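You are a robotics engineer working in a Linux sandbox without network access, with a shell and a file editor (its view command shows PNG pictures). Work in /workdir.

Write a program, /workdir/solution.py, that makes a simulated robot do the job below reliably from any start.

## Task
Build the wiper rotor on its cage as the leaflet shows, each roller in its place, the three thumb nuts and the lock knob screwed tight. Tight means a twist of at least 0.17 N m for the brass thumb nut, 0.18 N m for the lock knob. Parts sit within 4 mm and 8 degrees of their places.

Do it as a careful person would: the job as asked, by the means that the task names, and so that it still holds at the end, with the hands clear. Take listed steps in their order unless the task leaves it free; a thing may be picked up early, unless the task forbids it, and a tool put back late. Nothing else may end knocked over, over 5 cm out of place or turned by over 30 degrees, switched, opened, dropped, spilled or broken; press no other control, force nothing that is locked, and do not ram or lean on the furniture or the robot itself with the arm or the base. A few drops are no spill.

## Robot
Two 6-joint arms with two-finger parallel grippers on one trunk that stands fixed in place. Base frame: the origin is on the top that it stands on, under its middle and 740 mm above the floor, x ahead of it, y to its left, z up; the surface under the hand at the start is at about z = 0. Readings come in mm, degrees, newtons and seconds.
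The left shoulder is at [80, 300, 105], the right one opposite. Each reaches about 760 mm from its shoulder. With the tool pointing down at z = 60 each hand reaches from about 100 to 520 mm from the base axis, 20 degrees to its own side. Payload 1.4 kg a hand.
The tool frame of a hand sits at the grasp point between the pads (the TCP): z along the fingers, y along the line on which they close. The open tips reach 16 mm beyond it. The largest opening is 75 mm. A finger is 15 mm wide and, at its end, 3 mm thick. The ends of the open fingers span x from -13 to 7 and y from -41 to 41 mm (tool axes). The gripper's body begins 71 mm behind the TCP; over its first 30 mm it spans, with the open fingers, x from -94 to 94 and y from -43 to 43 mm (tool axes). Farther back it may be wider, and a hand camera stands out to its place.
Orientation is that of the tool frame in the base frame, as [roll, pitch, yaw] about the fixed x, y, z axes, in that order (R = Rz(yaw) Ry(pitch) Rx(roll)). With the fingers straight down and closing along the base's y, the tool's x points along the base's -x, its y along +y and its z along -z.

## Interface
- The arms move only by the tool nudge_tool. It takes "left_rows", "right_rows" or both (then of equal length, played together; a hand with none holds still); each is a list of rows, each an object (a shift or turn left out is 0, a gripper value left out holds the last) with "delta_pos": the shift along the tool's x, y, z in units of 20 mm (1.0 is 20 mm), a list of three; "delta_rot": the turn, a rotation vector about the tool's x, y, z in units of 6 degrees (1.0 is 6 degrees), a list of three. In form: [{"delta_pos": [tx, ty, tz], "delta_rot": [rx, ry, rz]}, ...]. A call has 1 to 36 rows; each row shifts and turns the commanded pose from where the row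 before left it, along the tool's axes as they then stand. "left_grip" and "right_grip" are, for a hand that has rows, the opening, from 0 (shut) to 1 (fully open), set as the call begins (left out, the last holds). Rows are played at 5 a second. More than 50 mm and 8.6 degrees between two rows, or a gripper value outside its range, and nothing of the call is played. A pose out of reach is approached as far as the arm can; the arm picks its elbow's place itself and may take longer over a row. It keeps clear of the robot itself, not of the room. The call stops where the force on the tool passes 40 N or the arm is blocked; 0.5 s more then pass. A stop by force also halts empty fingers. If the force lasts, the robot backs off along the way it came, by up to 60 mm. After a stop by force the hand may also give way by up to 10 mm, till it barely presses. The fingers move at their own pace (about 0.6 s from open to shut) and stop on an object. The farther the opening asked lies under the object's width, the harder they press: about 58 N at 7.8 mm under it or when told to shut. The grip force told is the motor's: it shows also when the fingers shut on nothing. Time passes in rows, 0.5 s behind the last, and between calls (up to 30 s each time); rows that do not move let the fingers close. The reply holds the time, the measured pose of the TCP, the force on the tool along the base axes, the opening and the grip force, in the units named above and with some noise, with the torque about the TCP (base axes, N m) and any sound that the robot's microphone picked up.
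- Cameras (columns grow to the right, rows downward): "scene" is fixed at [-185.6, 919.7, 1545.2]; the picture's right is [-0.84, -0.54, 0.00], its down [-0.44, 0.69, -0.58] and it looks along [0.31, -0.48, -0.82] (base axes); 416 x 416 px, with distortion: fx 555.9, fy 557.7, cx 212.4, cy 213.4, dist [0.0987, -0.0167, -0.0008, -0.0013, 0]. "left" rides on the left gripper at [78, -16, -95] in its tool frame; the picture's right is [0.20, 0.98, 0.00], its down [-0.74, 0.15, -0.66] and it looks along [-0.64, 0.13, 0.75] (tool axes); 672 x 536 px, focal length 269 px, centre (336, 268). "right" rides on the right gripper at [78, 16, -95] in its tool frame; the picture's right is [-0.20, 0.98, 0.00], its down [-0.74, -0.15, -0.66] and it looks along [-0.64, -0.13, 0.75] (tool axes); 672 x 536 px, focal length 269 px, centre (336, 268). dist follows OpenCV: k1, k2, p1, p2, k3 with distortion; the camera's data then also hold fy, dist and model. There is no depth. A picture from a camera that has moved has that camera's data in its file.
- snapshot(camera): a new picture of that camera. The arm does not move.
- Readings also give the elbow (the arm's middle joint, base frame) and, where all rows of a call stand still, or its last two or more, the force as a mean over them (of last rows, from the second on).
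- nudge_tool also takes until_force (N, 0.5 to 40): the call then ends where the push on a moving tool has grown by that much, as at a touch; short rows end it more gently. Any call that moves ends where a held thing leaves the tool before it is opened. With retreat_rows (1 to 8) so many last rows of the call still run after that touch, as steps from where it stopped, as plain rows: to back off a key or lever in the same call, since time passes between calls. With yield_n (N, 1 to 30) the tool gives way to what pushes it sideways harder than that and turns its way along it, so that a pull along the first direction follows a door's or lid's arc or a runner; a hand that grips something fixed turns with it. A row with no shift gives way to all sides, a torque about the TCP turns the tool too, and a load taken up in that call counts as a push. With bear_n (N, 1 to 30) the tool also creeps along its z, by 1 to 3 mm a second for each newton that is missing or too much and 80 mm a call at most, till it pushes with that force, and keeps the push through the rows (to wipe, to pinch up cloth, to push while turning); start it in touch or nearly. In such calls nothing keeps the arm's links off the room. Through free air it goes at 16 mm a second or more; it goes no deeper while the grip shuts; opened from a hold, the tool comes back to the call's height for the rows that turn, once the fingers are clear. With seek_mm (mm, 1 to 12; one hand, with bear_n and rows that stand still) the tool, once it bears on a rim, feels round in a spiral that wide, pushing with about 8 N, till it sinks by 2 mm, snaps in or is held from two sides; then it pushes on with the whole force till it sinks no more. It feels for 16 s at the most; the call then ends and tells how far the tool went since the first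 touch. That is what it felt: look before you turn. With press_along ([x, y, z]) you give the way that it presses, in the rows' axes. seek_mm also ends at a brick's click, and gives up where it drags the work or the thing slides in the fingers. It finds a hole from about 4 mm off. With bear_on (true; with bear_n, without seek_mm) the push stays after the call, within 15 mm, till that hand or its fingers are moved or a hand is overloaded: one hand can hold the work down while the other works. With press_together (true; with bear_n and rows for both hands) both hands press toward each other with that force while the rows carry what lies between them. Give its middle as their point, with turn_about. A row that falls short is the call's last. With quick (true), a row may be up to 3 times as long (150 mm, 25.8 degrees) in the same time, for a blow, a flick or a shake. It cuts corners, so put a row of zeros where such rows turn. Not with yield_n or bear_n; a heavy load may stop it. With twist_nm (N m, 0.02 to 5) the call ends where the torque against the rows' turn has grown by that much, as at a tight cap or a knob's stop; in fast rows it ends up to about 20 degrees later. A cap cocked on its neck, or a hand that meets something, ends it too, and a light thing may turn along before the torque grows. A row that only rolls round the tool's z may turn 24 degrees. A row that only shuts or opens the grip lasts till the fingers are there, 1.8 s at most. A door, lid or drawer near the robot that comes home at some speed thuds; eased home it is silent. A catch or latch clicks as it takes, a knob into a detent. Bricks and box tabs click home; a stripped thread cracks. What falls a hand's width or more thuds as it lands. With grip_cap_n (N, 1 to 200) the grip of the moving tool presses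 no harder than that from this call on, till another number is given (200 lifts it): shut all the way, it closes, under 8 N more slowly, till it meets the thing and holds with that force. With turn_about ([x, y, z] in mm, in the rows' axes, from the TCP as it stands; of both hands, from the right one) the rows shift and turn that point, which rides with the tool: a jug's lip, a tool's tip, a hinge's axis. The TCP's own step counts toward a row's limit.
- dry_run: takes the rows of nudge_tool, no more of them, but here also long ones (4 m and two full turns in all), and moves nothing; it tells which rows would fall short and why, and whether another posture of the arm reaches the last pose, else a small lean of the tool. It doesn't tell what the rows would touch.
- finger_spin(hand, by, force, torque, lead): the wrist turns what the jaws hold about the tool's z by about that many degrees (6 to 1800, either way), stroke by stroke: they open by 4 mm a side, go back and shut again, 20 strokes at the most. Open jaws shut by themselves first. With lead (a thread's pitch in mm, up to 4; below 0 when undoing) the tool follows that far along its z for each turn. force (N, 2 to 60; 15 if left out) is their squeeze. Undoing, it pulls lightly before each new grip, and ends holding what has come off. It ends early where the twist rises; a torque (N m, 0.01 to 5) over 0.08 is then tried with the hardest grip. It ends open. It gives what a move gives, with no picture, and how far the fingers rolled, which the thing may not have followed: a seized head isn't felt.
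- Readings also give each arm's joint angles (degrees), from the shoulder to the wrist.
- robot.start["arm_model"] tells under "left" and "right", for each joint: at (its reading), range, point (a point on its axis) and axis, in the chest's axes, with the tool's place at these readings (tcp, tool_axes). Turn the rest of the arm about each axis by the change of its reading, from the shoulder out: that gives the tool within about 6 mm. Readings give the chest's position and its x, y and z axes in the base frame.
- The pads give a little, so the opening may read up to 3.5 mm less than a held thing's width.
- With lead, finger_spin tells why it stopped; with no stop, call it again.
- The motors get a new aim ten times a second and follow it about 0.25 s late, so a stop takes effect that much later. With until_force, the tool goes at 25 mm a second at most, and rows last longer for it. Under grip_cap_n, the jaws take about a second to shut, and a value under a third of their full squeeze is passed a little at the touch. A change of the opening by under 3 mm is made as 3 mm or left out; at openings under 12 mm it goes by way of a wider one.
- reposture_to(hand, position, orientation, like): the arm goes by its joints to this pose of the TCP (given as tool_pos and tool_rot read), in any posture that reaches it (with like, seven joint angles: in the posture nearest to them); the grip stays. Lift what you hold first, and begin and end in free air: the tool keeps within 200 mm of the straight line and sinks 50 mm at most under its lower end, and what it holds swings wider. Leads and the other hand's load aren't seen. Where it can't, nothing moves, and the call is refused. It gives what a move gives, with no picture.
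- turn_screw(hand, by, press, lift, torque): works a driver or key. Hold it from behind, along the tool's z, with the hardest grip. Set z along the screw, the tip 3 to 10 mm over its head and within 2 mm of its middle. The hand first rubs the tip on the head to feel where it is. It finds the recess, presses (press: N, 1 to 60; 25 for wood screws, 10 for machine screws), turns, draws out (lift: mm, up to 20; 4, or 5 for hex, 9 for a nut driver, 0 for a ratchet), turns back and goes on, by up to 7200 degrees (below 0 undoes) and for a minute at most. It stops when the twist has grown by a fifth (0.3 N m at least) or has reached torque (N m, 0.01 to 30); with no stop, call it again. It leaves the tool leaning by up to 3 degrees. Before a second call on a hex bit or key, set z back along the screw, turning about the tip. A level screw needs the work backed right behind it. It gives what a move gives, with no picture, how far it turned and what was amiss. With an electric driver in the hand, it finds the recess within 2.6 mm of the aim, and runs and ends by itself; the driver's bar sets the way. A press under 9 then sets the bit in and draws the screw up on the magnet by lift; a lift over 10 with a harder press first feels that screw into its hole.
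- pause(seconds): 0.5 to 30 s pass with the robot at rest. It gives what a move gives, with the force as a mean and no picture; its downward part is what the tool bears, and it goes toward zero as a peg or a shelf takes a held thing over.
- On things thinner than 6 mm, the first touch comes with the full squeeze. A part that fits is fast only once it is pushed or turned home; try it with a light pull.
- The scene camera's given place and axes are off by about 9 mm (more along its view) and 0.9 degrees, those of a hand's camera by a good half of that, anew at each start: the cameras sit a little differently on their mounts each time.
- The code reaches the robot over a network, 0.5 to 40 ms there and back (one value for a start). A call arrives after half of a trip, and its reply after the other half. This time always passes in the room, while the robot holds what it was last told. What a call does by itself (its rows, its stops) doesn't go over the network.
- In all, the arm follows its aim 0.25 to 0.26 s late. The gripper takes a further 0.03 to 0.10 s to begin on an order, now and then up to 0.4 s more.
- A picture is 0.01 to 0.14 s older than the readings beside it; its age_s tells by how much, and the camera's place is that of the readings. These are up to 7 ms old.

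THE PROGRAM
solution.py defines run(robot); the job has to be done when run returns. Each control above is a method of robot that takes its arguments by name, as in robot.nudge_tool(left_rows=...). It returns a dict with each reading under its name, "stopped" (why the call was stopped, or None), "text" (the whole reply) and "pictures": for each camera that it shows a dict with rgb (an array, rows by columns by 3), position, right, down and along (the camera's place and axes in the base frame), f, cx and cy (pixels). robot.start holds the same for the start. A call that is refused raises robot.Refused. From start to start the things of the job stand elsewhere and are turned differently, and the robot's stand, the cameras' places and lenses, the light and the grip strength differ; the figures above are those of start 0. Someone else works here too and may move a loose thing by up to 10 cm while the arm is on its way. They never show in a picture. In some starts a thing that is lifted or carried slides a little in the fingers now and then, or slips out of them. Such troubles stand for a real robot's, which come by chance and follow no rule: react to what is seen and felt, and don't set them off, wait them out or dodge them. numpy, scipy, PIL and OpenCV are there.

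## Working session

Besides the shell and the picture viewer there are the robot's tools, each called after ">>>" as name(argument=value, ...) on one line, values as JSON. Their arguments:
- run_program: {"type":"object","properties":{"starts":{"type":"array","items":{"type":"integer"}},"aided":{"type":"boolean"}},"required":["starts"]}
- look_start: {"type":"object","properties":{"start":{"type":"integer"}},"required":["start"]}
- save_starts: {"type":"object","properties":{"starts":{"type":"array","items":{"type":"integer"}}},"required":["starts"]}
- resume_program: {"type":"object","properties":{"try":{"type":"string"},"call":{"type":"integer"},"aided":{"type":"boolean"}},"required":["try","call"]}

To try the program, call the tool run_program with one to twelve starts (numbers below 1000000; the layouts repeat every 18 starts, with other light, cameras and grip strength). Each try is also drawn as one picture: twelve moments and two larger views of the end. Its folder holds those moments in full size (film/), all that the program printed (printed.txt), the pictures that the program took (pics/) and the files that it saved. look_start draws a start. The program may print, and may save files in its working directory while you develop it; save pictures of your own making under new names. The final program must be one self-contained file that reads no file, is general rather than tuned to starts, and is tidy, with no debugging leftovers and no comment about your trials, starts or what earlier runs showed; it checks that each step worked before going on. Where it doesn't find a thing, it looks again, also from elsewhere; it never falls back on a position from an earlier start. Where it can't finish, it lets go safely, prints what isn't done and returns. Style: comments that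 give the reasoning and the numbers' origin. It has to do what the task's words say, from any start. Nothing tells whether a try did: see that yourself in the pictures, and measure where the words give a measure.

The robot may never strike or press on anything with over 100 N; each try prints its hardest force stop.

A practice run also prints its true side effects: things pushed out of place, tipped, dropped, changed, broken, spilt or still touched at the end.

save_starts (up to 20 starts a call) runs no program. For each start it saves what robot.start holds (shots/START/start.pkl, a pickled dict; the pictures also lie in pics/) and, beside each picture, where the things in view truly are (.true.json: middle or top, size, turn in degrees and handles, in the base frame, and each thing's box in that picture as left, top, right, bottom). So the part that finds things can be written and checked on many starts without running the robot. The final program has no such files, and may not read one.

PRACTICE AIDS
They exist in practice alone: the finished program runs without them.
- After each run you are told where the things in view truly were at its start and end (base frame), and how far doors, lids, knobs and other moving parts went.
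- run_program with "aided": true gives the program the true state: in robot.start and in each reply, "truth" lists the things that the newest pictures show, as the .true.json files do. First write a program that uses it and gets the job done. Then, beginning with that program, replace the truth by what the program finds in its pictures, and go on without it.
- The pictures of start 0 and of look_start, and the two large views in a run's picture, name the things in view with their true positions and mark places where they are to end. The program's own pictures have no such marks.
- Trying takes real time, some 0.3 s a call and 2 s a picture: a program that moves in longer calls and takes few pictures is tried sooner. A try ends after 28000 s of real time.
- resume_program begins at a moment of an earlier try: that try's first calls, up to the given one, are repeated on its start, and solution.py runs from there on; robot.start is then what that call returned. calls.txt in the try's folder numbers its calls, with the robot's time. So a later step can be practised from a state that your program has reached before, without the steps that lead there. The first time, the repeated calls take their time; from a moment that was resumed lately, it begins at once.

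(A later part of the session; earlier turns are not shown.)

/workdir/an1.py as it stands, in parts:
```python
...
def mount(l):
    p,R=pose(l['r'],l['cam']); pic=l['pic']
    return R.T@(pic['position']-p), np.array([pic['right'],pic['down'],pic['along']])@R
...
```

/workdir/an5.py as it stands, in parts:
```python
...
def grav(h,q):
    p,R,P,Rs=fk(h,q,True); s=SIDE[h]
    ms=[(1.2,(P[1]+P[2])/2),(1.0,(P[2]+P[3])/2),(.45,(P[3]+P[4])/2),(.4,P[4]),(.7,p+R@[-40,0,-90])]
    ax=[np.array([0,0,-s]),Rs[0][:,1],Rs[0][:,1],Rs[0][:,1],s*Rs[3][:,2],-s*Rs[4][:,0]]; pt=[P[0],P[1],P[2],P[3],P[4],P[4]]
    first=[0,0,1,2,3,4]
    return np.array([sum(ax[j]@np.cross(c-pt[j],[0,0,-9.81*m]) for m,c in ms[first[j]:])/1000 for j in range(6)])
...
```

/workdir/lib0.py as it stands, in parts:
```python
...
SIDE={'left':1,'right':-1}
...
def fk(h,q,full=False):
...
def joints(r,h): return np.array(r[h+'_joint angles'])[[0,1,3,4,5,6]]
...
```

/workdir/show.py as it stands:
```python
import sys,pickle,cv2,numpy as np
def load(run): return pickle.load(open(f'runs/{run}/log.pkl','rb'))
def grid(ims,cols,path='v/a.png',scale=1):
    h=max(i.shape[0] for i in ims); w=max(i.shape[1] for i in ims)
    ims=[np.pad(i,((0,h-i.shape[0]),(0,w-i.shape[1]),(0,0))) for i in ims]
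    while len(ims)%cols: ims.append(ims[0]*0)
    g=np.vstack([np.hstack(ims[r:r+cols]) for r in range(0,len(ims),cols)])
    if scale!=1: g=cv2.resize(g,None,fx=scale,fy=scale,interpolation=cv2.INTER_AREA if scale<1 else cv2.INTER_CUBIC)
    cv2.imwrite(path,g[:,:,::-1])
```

View /workdir/v/a.png

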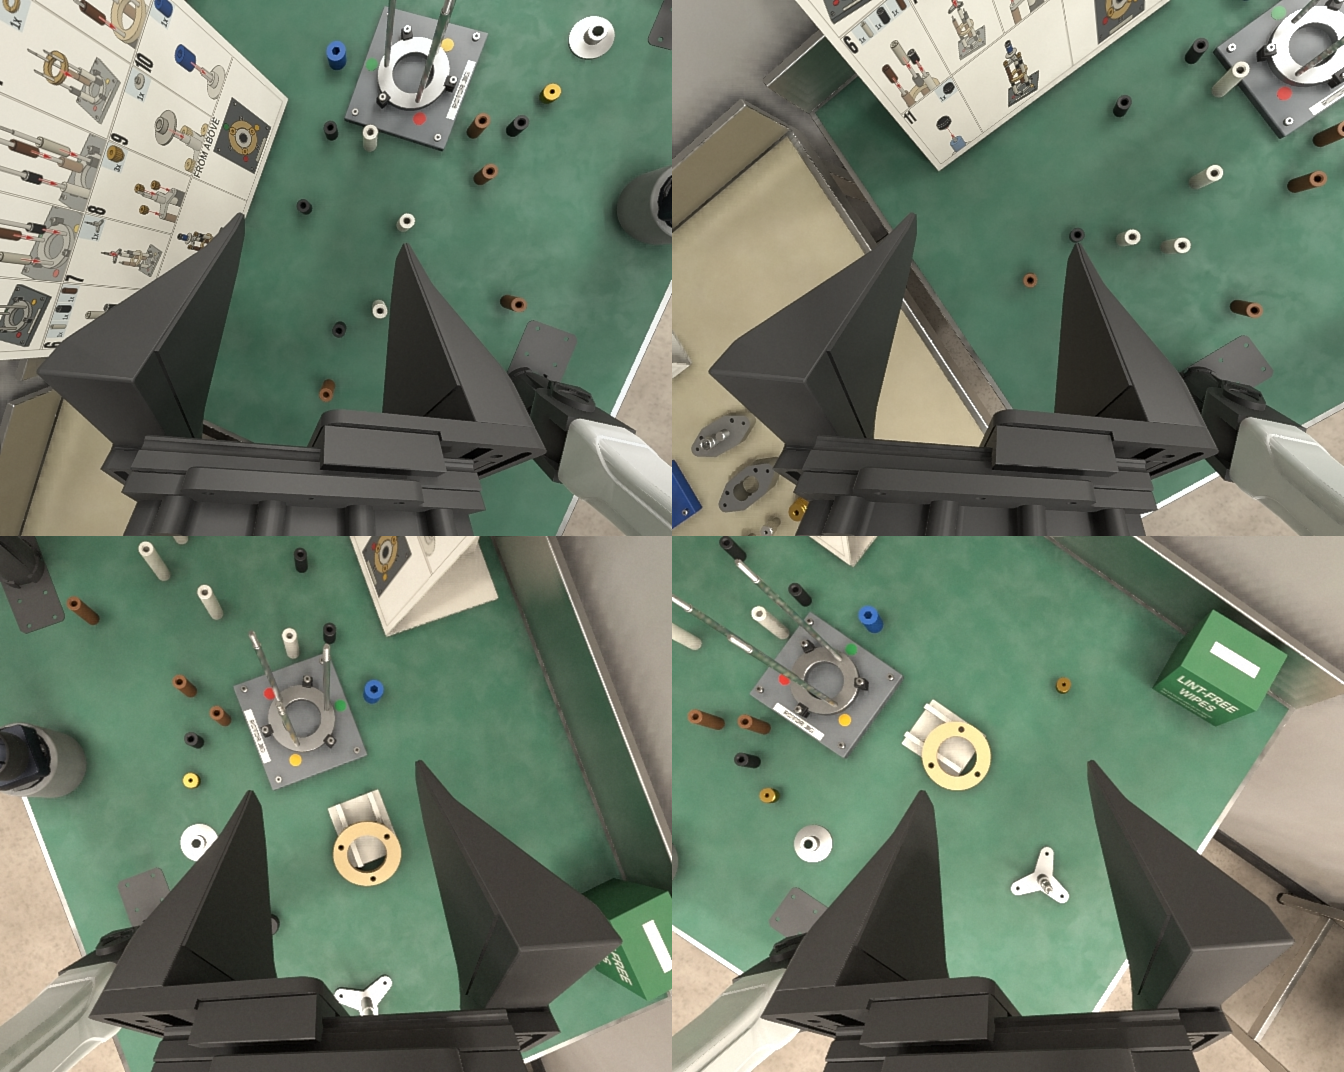

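```bash
cd /workdir; export OMP_NUM_THREADS=1; python3 -c "
from show import *
L=load('004_start0')
S=[l['pic']['rgb'][:330] for l in L if l['tag']=='leaf']
grid([s[::-1,::-1] for s in S[:3]],1,scale=1.6)
"
```

```text
(no output)
```

View /workdir/v/a.png

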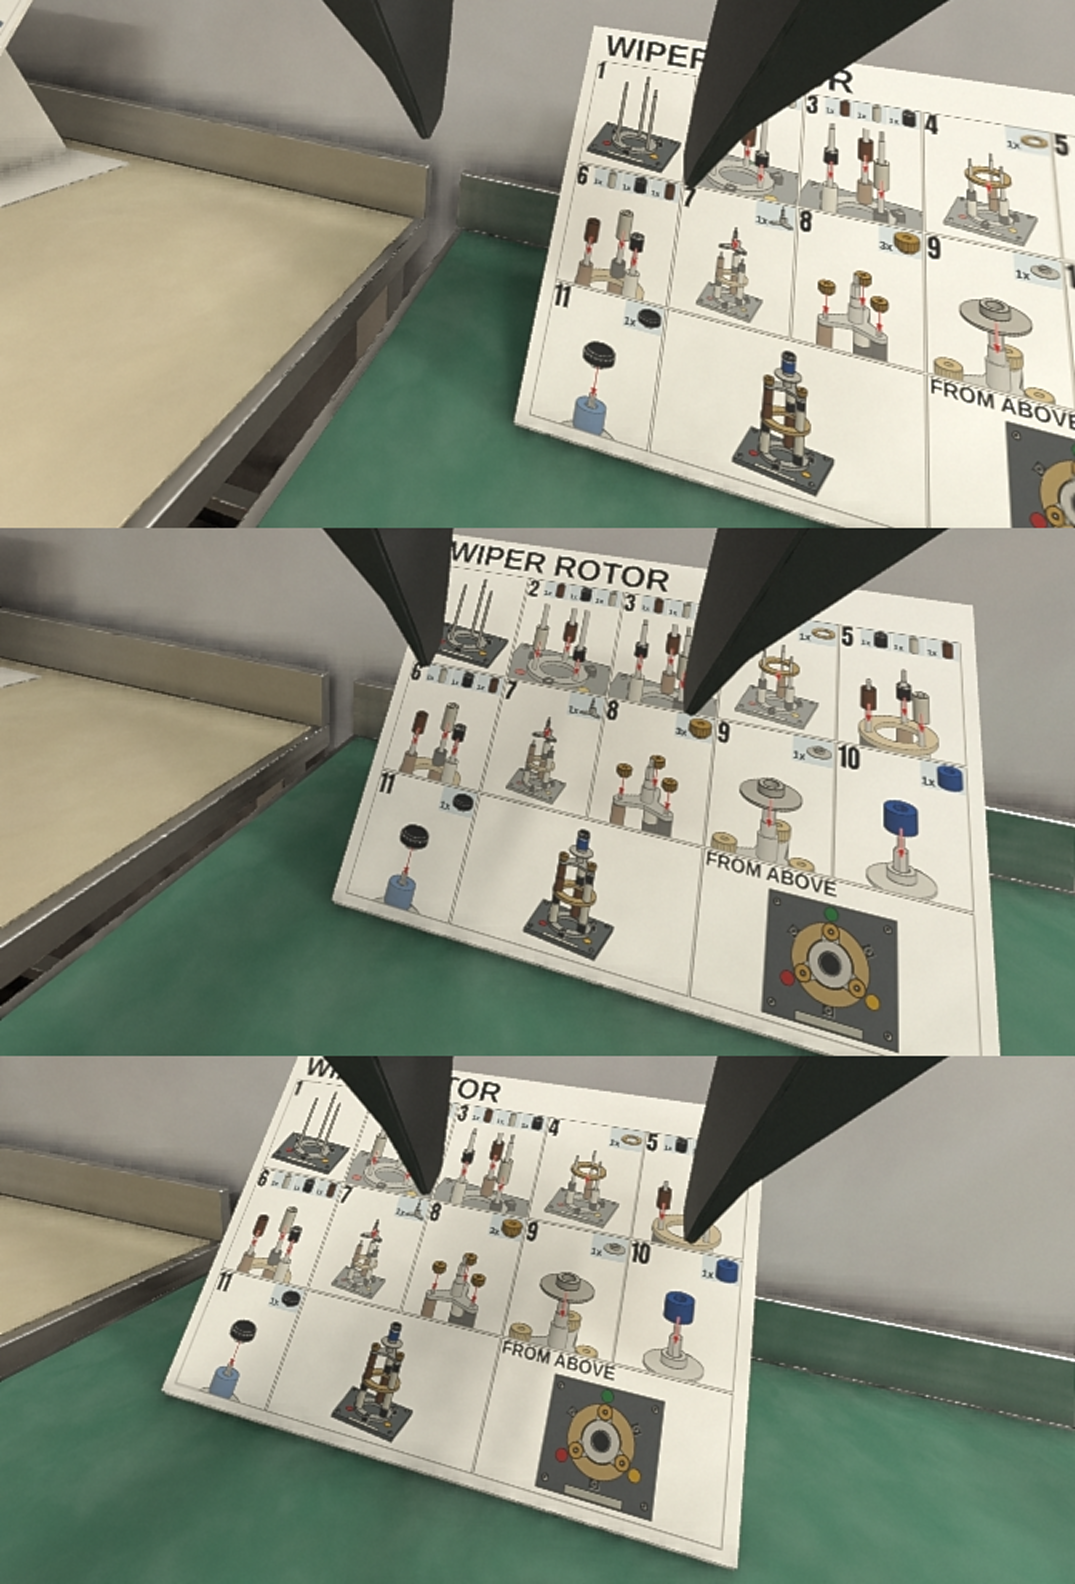

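```bash
cd /workdir; export OMP_NUM_THREADS=1; python3 -c "
from an1 import *
np.set_printoptions(precision=4)
for s in range(3):
  L=load('005_start%d'%s)
  l=L[0]
  if s==0: print({k:v for k,v in l['pic'].items() if k!='rgb'}, l['r']['right_tool_pos'])
  for h in SIDE:
    C=[l for l in L if l['tag']=='cal' and l['cam']==h]
    m=np.array([mount(l)[0] for l in C]); print(h,m.mean(0),m.std(0),Rot.from_matrix([mount(l)[1] for l in C]).mean().as_matrix().ravel())
L=load('005_start1')
F=[l for l in L if l['tag']=='finger']
print([(l['cam'],l['r'][l['cam']+'_finger_gap']) for l in F])
R=[l['pic']['rgb'][190:470,120:560] for l in F if l['cam']=='right']
R=[(255*(r/255.)**.6).astype(np.uint8) for r in R]
grid([R[0],R[2],R[3],R[4]],2,scale=1.7)
"
```

```text
{'position': array([357.8, 283.6, 428.8]), 'right': array([-0.8257, -0.5487, -0.1305]), 'down': array([-0.553 ,  0.8332, -0.005 ]), 'along': array([ 0.1115,  0.068 , -0.9914]), 'f': 269.4, 'cx': 336.0, 'cy': 268.0, 'age_s': 0.037} [380.2, -298.3, 238.7]
left [ 77.7429 -16.3396 -95.168 ] [0.2693 0.2225 0.1502] [ 0.204   0.979  -0.0005 -0.7387  0.1536 -0.6563 -0.6424  0.1342  0.7545]
right [ 77.4848  15.9133 -94.6161] [0.4102 0.5771 0.2206] [-0.2026  0.9793 -0.0007 -0.7386 -0.1533 -0.6565 -0.643  -0.1324  0.7543]
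left [ 77.7478 -16.0928 -95.1938] [0.2192 0.385  0.1558] [ 0.2024  0.9793  0.0002 -0.7381  0.1526 -0.6572 -0.6437  0.1329  0.7537]
right [ 78.1577  16.7528 -95.319 ] [0.7337 0.5959 0.2822] [-0.2021  0.9794  0.0002 -0.7382 -0.1522 -0.6572 -0.6436 -0.133   0.7537]
left [ 77.7421 -16.1555 -95.038 ] [0.2235 0.3577 0.1948] [ 0.2031  0.9792 -0.0004 -0.7388  0.1529 -0.6564 -0.6426  0.1336  0.7544]
right [ 77.6111  16.2829 -95.1666] [0.7435 0.4538 0.2321] [-0.2029  0.9792 -0.     -0.7382 -0.153  -0.657  -0.6434 -0.1333  0.7539]
[('left', 74.9), ('left', 55.9), ('left', 38.0), ('left', 19.0), ('left', 0.0), ('left', 74.9), ('right', 74.9), ('right', 55.9), ('right', 38.0), ('right', 19.0), ('right', 0.0), ('right', 74.9)]
```

View /workdir/v/a.png

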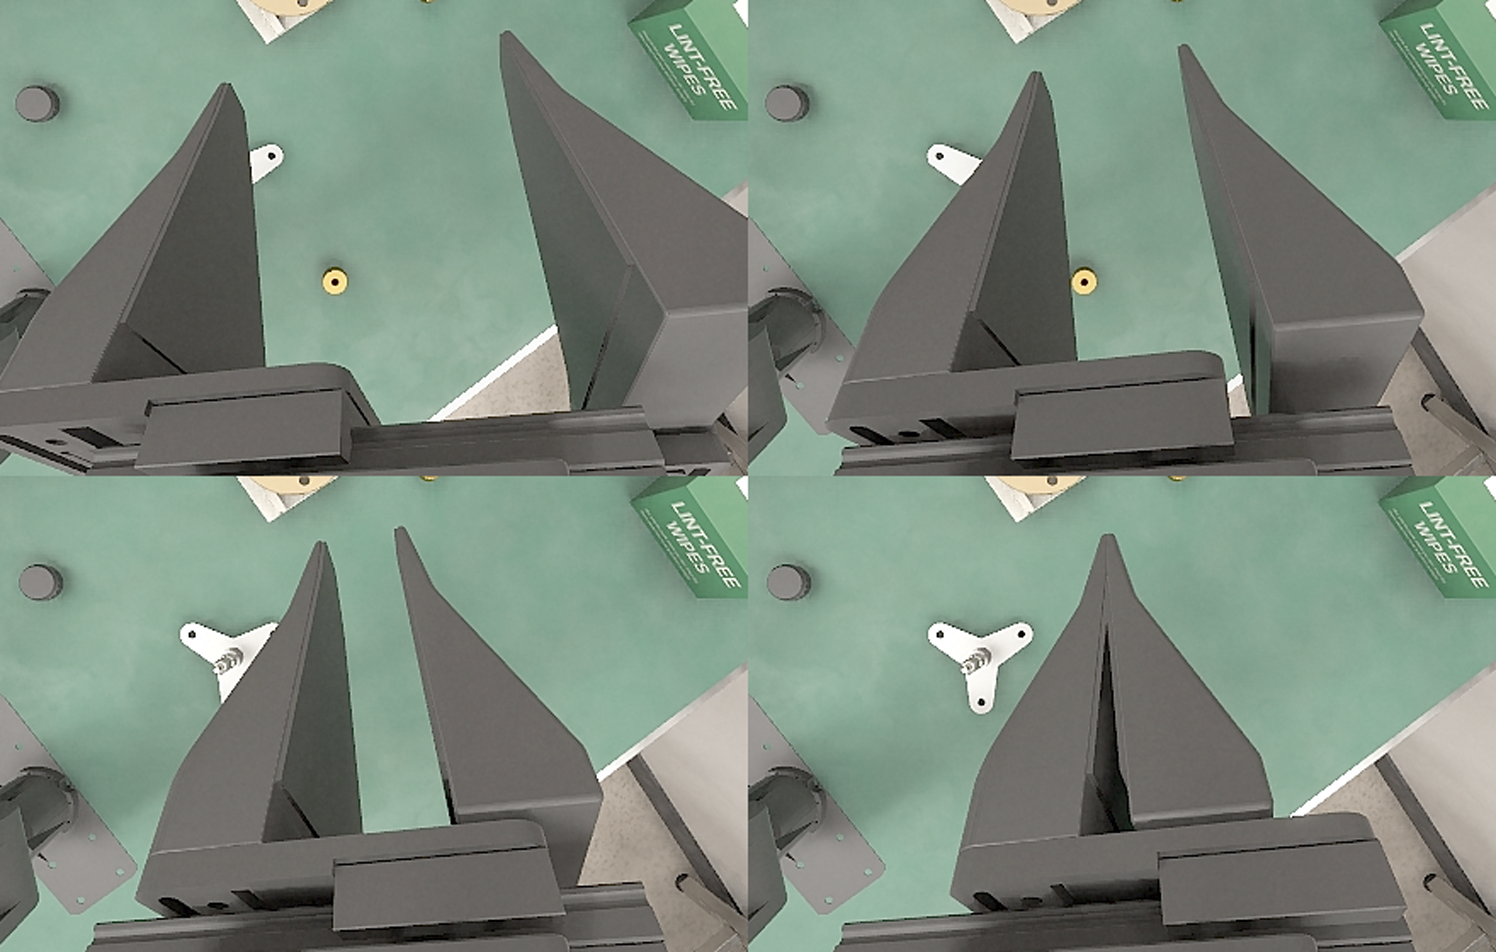

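```bash
mkdir -p /workdir/src /workdir/old; cd /workdir; mv an*.py kin.py exp.py old/; cp lib0.py show.py old/
cat > src/a_head.py <<'EOF'
"""Builds the wiper rotor on its cage.

All lengths are in mm and all angles in degrees.  The "world" frame is that of
the jig: its origin lies on the table under the middle of the cage, x points to
the green dot and z up.  Poses are 4 x 4 matrices.
"""
import math
import re

import cv2
import numpy as np
from scipy import ndimage
from scipy.spatial import ConvexHull, cKDTree


class Failed(Exception):
    """A step did not work; the text says which."""


# ---------------------------------------------------------------- geometry

X, Y, Z = np.eye(3)


def unit(v):
    return v / (np.linalg.norm(v, axis=-1, keepdims=True) + 1e-12)


def rmat(rotation_vector):
    return cv2.Rodrigues(np.radians(np.asarray(rotation_vector, float)))[0]


def rvec(matrix):
    return np.degrees(cv2.Rodrigues(np.ascontiguousarray(matrix[:3, :3]))[0].ravel())


def pose(at=(0, 0, 0), turn=None):
    T = np.eye(4)
    T[:3, 3] = at
    if turn is not None:
        T[:3, :3] = turn
    return T


def inv(T):
    return pose(-T[:3, :3].T @ T[:3, 3], T[:3, :3].T)


def apply(T, points):
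    return np.asarray(points, float) @ T[:3, :3].T + T[:3, 3]


def shifted(T, by):
    return pose(T[:3, 3] + by, T[:3, :3])


def twisted(T, twist, about=None):
    """T turned by twist[3:] about a point (its own origin if none is given), then shifted by twist[:3]."""
    about = T[:3, 3] if about is None else about
    R = rmat(twist[3:])
    return pose(about + R @ (T[:3, 3] - about) + twist[:3], R @ T[:3, :3])


def between(A, B):
    """The twist that takes pose A to pose B."""
    return np.r_[B[:3, 3] - A[:3, 3], rvec(B[:3, :3] @ A[:3, :3].T)]


def angle(a, b):
    return math.degrees(math.acos(np.clip(unit(a) @ unit(b), -1, 1)))


def heading(v):
    return math.degrees(math.atan2(v[1], v[0]))


def wrap(a, period=360):
    return (a + period / 2) % period - period / 2


def polar(radius, bearing, z=0.0):
    return np.array([radius * math.cos(math.radians(bearing)), radius * math.sin(math.radians(bearing)), z])


def tool_turn(bearing, pitch, roll=0.0):
    """Fingers down, then leant by pitch so that they point toward the bearing; the camera hangs behind."""
    return rmat(Z * bearing) @ rmat(-Y * pitch) @ rmat(Z * roll) @ np.diag([-1.0, 1.0, -1.0])


EOF
cat > src/b_arm.py <<'EOF'
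# ---------------------------------------------------------------- the arms

# Joint ranges and link lengths are those of robot.start["arm_model"].  Of its seven readings the
# third is a dummy that stays at 0; it is left out here.
LOW = np.array([-148.0, -88, 2, -88, 2, -118])
HIGH = np.array([173.0, 118, 175, 88, 178, 118])
UPPER_ARM, FOREARM, WRIST = 264.0, np.array([245.0, 0, 60]), 74.0
HAND = np.array([166.3, 0, -44])  # wrist centre to TCP, along and across the last axis
TO_TOOL = rmat(Y * 90)

# Where an arm truly is differs from its readings by: the place of its foot (6 numbers), a zero
# error of each joint (6), a sag of each joint under gravity (6, degrees per N m) and the place
# of its camera on the hand (6).  These are fitted to pictures, from the following means and spreads.
FOOT, ZERO, SAG, MOUNT = slice(0, 6), slice(6, 12), slice(12, 18), slice(18, 24)
ERROR_MEAN = np.r_[np.zeros(12), 0, 0.03, 0.06, 0.4, 1.0, 0.5, np.zeros(6)]
ERROR_SPREAD = np.array([30, 30, 8, 0.7, 0.7, 4, 0.01, 2.5, 2.5, 2.5, 2.5, 2.5,
                         0.01, 0.02, 0.03, 0.1, 0.3, 0.5, 4, 4, 4, 0.5, 0.5, 0.5])


class Arm:
    """The geometry of one arm: as the robot reckons it (base frame) and as it truly is (world frame)."""

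    def __init__(self, side, mount):
        self.side = side  # 1 left, -1 right
        self.shoulder = np.array([60, 300.0 * side, 105])
        self.told_mount = mount
        self.errors = ERROR_MEAN.copy()
        self.placement = np.eye(4)  # base frame to world, roughly; the FOOT errors refine it

    def chain(self, q):
        """The joints' places, their axes and the tool's pose, in the base frame."""
        s = self.side
        R1 = rmat(Z * -s * q[0])
        R2 = R1 @ rmat(Y * q[1])
        R3 = R1 @ rmat(Y * (q[1] + q[2] - 90))
        R4 = R1 @ rmat(Y * (q[1] + q[2] + q[3] - 90))
        R5 = R4 @ rmat(Z * s * (q[4] - 90))
        R6 = R5 @ rmat(X * -s * q[5])
        places = np.cumsum([self.shoulder, 20 * R1[:, 0], UPPER_ARM * R2[:, 2], R3 @ FOREARM,
                            WRIST * R4[:, 0], np.zeros(3)], axis=0)
        axes = np.array([-s * Z, R1[:, 1], R1[:, 1], R1[:, 1], s * R4[:, 2], -s * R5[:, 0]])
        return places, axes, pose(places[5] + R6 @ HAND, R6 @ TO_TOOL)

    def read_pose(self, q):
        return self.chain(q)[2]

    def read_joints(self, T):
        """The joint angles for a tool pose in the base frame (elbow up), or None where it is too far."""
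        R6 = T[:3, :3] @ TO_TOOL.T
        w = T[:3, 3] - R6 @ HAND - self.shoulder
        swing = heading(w)
        M = rmat(Z * -swing) @ R6
        dip = math.atan2(-M[2, 0], M[0, 0])
        out = math.hypot(w[0], w[1]) - 20 - WRIST * math.cos(dip)
        up = w[2] + WRIST * math.sin(dip)
        a, b, c = UPPER_ARM, np.linalg.norm(FOREARM), math.hypot(out, up)
        if not abs(a - b) < c < a + b:
            return None
        q2 = 90 - math.degrees(math.atan2(up, out) + math.acos((a * a + c * c - b * b) / (2 * a * c)))
        q3 = 180 - math.degrees(math.acos((a * a + b * b - c * c) / (2 * a * b)) - math.atan2(FOREARM[2], FOREARM[0]))
        s = self.side
        return np.array([-s * swing, q2, q3, math.degrees(dip) - q2 - q3 + 90,
                         90 + s * math.degrees(math.asin(np.clip(M[1, 0], -1, 1))),
                         -s * math.degrees(math.atan2(-M[1, 2], M[1, 1]))])

    def gravity(self, q):
        """The torque of gravity on each joint, N m.  The masses are rough; the SAG numbers scale them."""
        p, axes, T = self.chain(q)
        middles = np.array([(p[1] + p[2]) / 2, (p[2] + p[3]) / 2, (p[3] + p[4]) / 2, p[4], apply(T, [-40, 0, -90])])
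        weights = 9.81e-3 * np.array([1.2, 1.0, 0.45, 0.4, 0.7])
        levers = np.array([weights[first:] @ (middles[first:] - p[j]) for j, first in enumerate((0, 0, 1, 2, 3, 4))])
        return axes[:, 1] * levers[:, 0] - axes[:, 0] * levers[:, 1]

    def foot(self, errors=None):
        e = self.errors if errors is None else errors
        return twisted(self.placement, e[FOOT], apply(self.placement, self.shoulder))

    def true_joints(self, q, errors=None):
        e = self.errors if errors is None else errors
        return q + e[ZERO] + e[SAG] * self.gravity(q)

    def tool(self, q, errors=None):
        """Where the tool truly is, in the world, when the joints read q."""
        return self.foot(errors) @ self.read_pose(self.true_joints(q, errors))

    def mount(self, errors=None):
        return twisted(self.told_mount, (self.errors if errors is None else errors)[MOUNT])

    def camera(self, q, errors=None):
        return self.tool(q, errors) @ self.mount(errors)

    def solve(self, T, margin=2.0):
        """The readings at which the tool truly has the world pose T; None if that is too near a limit."""
        wanted = self.read_joints(inv(self.foot()) @ T)
        if wanted is None:
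            return None
        q = wanted - self.errors[ZERO]
        for _ in range(2):
            q = q + wanted - self.true_joints(q)
        # Below 32 degrees the elbow is so straight that small steps of the tool need large ones of it.
        return q if room(q) >= margin and q[2] > 32 else None


def room(q):
    """How far the joints are from their nearest limit."""
    return min((q - LOW).min(), (HIGH - q).min())


EOF
export OMP_NUM_THREADS=1; cat > t1.py <<'EOF'
import pickle,sys
exec(open('src/a_head.py').read()); exec(open('src/b_arm.py').read())
sys.path.insert(0,'old'); import lib0, an5
np.set_printoptions(precision=3,suppress=True)
for h,s in (('left',1),('right',-1)):
    A=Arm(s,np.eye(4)); q=np.array([20,10,80,60,70,30.]); p,R=lib0.fk(h,q)
    print(between(A.read_pose(q),pose(p,R)),A.read_joints(pose(p,R)),A.gravity(q),an5.grav(h,q),A.solve(A.tool(q)))
    M=[]
    for k in range(18):
        r=pickle.load(open(f'shots/{k}/start.pkl','rb')); pic=r['pictures'][h]; p,R=lib0.pose(r,h)
        m=inv(pose(p,R))@pose(pic['position'],np.array([pic['right'],pic['down'],pic['along']]).T); M.append(np.r_[m[:3,3],rvec(m),pic['f'],pic['cx'],pic['cy']])
    print(np.mean(M,0),np.std(M,0))
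import time; t=time.time()
for i in range(1000): A.solve(A.tool(q))
print(time.time()-t)
EOF
python3 t1.py
```

```text
[0. 0. 0. 0. 0. 0.] [20. 10. 80. 60. 70. 30.] [-0.     7.048  5.631  0.704  0.166 -0.014] [ 0.     7.048  5.631  0.704  0.166 -0.014] [20. 10. 80. 60. 70. 30.]
[ 77.841 -16.161 -95.263 -34.347 -27.945  74.674 269.4   336.    268.   ] [0.214 0.201 0.191 0.052 0.059 0.048 0.    0.    0.   ]
[ 0. -0.  0.  0.  0.  0.] [20. 10. 80. 60. 70. 30.] [ 0.     7.048  5.631  0.704  0.166 -0.014] [ 0.     7.048  5.631  0.704  0.166 -0.014] [20. 10. 80. 60. 70. 30.]
[ 77.934  16.241 -95.097 -29.495 -36.245  96.81  269.4   336.    268.   ] [0.863 0.708 0.189 0.066 0.052 0.051 0.    0.    0.   ]
0.8532371520996094
```

```bash
cd /workdir; export OMP_NUM_THREADS=1; cat > t1.py <<'EOF'
import pickle,sys
exec(open('src/a_head.py').read()); exec(open('src/b_arm.py').read())
import lib0
from show import load
np.set_printoptions(precision=2,suppress=True,linewidth=200)
def cam(pic): return pose(pic['position'],np.array([pic['right'],pic['down'],pic['along']]).T)
A=Arm(-1,np.eye(4)); h='right'
for l in [l for l in load('005_start1') if l['cam']==h and l['tag'] in('finger','cal')][:22]:
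    T=pose(*lib0.pose(l['r'],h)); m=inv(T)@cam(l['pic']); q=lib0.joints(l['r'],h); m2=inv(A.read_pose(q))@cam(l['pic'])
    print(l['tag'],T[:3,3],m[:3,3],rvec(m),m2[:3,3],rvec(m2),l['pic']['position'])
for k in range(6):
    r=pickle.load(open(f'shots/{k}/start.pkl','rb')); T=pose(*lib0.pose(r,h)); m=inv(T)@cam(r['pictures'][h]); m2=inv(A.read_pose(lib0.joints(r,h)))@cam(r['pictures'][h]); print(k,m[:3,3],rvec(m),m2[:3,3],rvec(m2))
EOF
python3 t1.py
```

```text
finger [ 372.9 -291.6  306.9] [ 78.    15.02 -95.33] [-29.54 -36.18  96.8 ] [ 78.16  15.05 -95.59] [-29.58 -36.13  96.74] [ 355.9 -284.3  429.6]
finger [ 372.5 -291.5  306.8] [ 77.91  14.9  -95.12] [-29.55 -36.12  96.81] [ 78.03  15.14 -95.38] [-29.54 -36.18  96.83] [ 355.8 -284.2  429.3]
finger [ 373.5 -291.7  305.8] [ 78.04  15.06 -95.38] [-29.56 -36.14  96.75] [ 77.98  15.08 -95.15] [-29.51 -36.18  96.72] [ 357.3 -284.8  428.7]
finger [ 373.5 -291.7  306.8] [ 77.98  14.99 -95.63] [-29.52 -36.16  96.77] [ 77.72  15.1  -95.63] [-29.49 -36.14  96.86] [ 356.6 -285.7  429.8]
finger [ 373.5 -291.5  306.8] [ 78.    15.07 -95.58] [-29.51 -36.16  96.73] [ 77.89  15.1  -95.48] [-29.48 -36.15  96.82] [ 356.7 -285.5  429.8]
finger [ 373.5 -291.6  306.7] [ 78.06  15.02 -95.66] [-29.54 -36.11  96.81] [ 78.16  14.73 -95.82] [-29.52 -36.1   96.76] [ 356.8 -285.6  429.8]
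cal [ 369.  -105.2  257.9] [ 77.22  17.03 -95.44] [-29.43 -36.29  96.72] [ 77.06  16.75 -95.57] [-29.43 -36.29  96.71] [ 356.1 -220.5  301.5]
cal [ 275.4 -178.9  219.7] [ 77.63  17.43 -95.  ] [-29.49 -36.33  96.72] [ 77.38  17.54 -95.06] [-29.57 -36.27  96.73] [ 229.3 -293.9  217.4]
cal [336.4  27.9 288.6] [ 78.68  15.62 -95.9 ] [-29.58 -36.13  96.79] [ 78.95  15.77 -96.25] [-29.56 -36.15  96.84] [251.   65.3 371.9]
cal [ 276.6 -108.7  256.6] [ 78.92  16.77 -94.86] [-29.58 -36.26  96.8 ] [ 78.81  16.43 -94.78] [-29.55 -36.32  96.69] [ 198.6 -179.8  322.7]
cal [ 321.6 -185.1  180.9] [ 78.78  16.8  -95.26] [-29.53 -36.26  96.8 ] [ 78.74  16.72 -95.48] [-29.54 -36.26  96.76] [ 233.5 -248.7  242.2]
cal [ 356.1 -191.7  140. ] [ 78.72  17.26 -95.54] [-29.55 -36.29  96.76] [ 78.32  17.32 -95.44] [-29.61 -36.3   96.72] [ 263.7 -269.3  172.6]
cal [ 356.1 -191.9  140.1] [ 78.4   17.04 -95.16] [-29.64 -36.29  96.74] [ 78.74  16.9  -95.32] [-29.47 -36.26  96.79] [ 263.8 -269.4  171.2]
cal [ 356.  -193.6  139.1] [ 78.58  17.33 -95.18] [-29.59 -36.31  96.7 ] [ 78.07  17.45 -95.3 ] [-29.6  -36.3   96.71] [ 263.8 -271.4  170.4]
cal [ 269.7 -178.5  182. ] [ 76.9   16.76 -95.02] [-29.47 -36.22  96.77] [ 76.85  16.55 -95.16] [-29.39 -36.29  96.7 ] [ 315.6 -277.6  239.4]
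cal [ 402.9 -229.7  178.5] [ 77.2   16.91 -95.71] [-29.45 -36.29  96.73] [ 77.23  16.76 -95.63] [-29.45 -36.32  96.68] [ 371.  -349.3  169.3]
cal [ 323.4 -209.3  147.6] [ 76.93  17.17 -95.29] [-29.38 -36.27  96.73] [ 76.73  16.73 -95.3 ] [-29.46 -36.23  96.61] [ 330.1 -332.   161.5]
cal [ 337.4 -121.9  255.1] [ 79.1   16.37 -95.54] [-29.56 -36.21  96.76] [ 79.09  16.45 -95.4 ] [-29.59 -36.23  96.77] [ 229.4 -150.9  311.2]
cal [ 258.9 -220.   161.1] [ 79.13  15.87 -94.76] [-29.61 -36.3   96.73] [ 79.28  15.9  -94.75] [-29.5  -36.25  96.78] [ 206.6 -246.5  270.9]
cal [ 280.2 -204.2  156. ] [ 78.99  16.89 -95.04] [-29.59 -36.32  96.75] [ 78.66  16.86 -95.2 ] [-29.58 -36.37  96.79] [ 187.2 -264.5  213.2]
cal [ 282.2 -205.4  156.7] [ 78.81  17.02 -95.31] [-29.55 -36.28  96.8 ] [ 78.84  16.63 -95.12] [-29.56 -36.27  96.8 ] [ 188.3 -265.2  213.2]
cal [ 279.7 -205.1  154.3] [ 78.77  16.7  -95.35] [-29.54 -36.24  96.71] [ 78.82  16.83 -95.47] [-29.58 -36.27  96.74] [ 187.  -266.2  211.3]
0 [ 76.91  16.13 -95.25] [-29.46 -36.14  96.77] [ 77.16  16.44 -95.38] [-29.47 -36.13  96.77]
1 [ 79.39  16.36 -94.9 ] [-29.61 -36.36  96.76] [ 79.2  16.5 -95.2] [-29.62 -36.35  96.76]
2 [ 78.18  17.13 -94.98] [-29.63 -36.23  96.82] [ 78.04  17.07 -95.31] [-29.64 -36.22  96.83]
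3 [ 76.77  15.87 -95.27] [-29.5  -36.19  96.84] [ 76.85  15.8  -95.29] [-29.6  -36.25  96.83]
4 [ 79.14  16.23 -95.01] [-29.48 -36.28  96.79] [ 79.23  16.46 -95.21] [-29.49 -36.27  96.8 ]
5 [ 77.84  17.3  -95.22] [-29.44 -36.27  96.81] [ 77.76  17.3  -95.23] [-29.38 -36.16  96.73]
```

```bash
cd /workdir; export OMP_NUM_THREADS=1; cat > t1.py <<'EOF'
import pickle,sys
exec(open('src/a_head.py').read()); exec(open('src/b_arm.py').read())
import lib0
from show import load
np.set_printoptions(precision=2,suppress=True,linewidth=200)
def cam(pic): return pose(pic['position'],np.array([pic['right'],pic['down'],pic['along']]).T)
for s in range(3):
  for h in ('right','left'):
    A=Arm(lib0.SIDE[h],np.eye(4)); rows=[];b=[];rr=[];rb=[]
    L=[l for l in load('005_start%d'%s) if l['cam']==h]
    for l in L:
        T=pose(*lib0.pose(l['r'],h)); p=T[:3,3]; d=l['pic']['position']-p
        K=np.array([[0,p[2],-p[1]],[-p[2],0,p[0]],[p[1],-p[0],0]])*np.pi/180
        rows.append(np.c_[T[:3,:3],np.eye(3),K]); b.append(d)
    rows=np.vstack(rows); b=np.concatenate(b)
    for n in (3,6,9):
        x=np.linalg.lstsq(rows[:,:n],b,rcond=None)[0]; print(s,h,x,'rms %.2f'%(rows[:,:n]@x-b).std())
    print('   tool vs joints',np.mean([between(A.read_pose(lib0.joints(l['r'],h)),pose(*lib0.pose(l['r'],h))) for l in L],0))
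EOF
python3 t1.py
```

```text
0 right [ 77.57  16.03 -94.6 ] rms 0.31
0 right [ 77.85  16.17 -94.77   0.77   0.18   0.27] rms 0.16
0 right [ 77.84  16.18 -94.76   0.72   0.08   0.26  -0.02   0.01   0.01] rms 0.16
   tool vs joints [ 0.02 -0.05 -0.03  0.01  0.01 -0.02]
0 left [ 77.75 -16.27 -95.18] rms 0.23
0 left [ 77.83 -16.16 -94.82  -0.2   -0.06   0.45] rms 0.14
0 left [ 77.85 -16.16 -94.78  -0.2   -0.21   0.56  -0.01   0.01   0.02] rms 0.14
   tool vs joints [-0.03  0.02  0.05  0.01 -0.01 -0.01]
1 right [ 78.14  16.56 -95.33] rms 0.59
1 right [ 77.87  16.17 -94.89  -1.18   0.21   0.27] rms 0.16
1 right [ 77.89  16.16 -94.91  -1.17   0.38   0.39   0.03   0.01  -0.01] rms 0.16
   tool vs joints [-0.01  0.04  0.04  0.   -0.    0.01]
1 left [ 77.82 -16.15 -95.24] rms 0.23
1 left [ 77.88 -16.07 -95.13   0.3   -0.06   0.28] rms 0.15
1 left [ 77.87 -16.07 -95.12   0.36  -0.16   0.27   0.02   0.01   0.03] rms 0.15
   tool vs joints [ 0.06 -0.04  0.01 -0.   -0.    0.  ]
2 right [ 77.73  16.22 -95.1 ] rms 0.49
2 right [ 77.9   16.16 -95.04  -0.22   0.89   0.09] rms 0.16
2 right [ 77.9   16.17 -95.08  -0.63   0.72   0.46   0.     0.07   0.03] rms 0.15
   tool vs joints [-0.01 -0.07  0.02  0.    0.01 -0.  ]
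2 left [ 77.84 -16.18 -95.09] rms 0.27
2 left [ 77.85 -16.16 -95.08   0.14  -0.25   0.24] rms 0.16
2 left [ 77.81 -16.16 -94.9    0.19  -0.07   0.23   0.04  -0.02   0.02] rms 0.15
   tool vs joints [ 0.   -0.04 -0.07 -0.    0.01  0.01]
```

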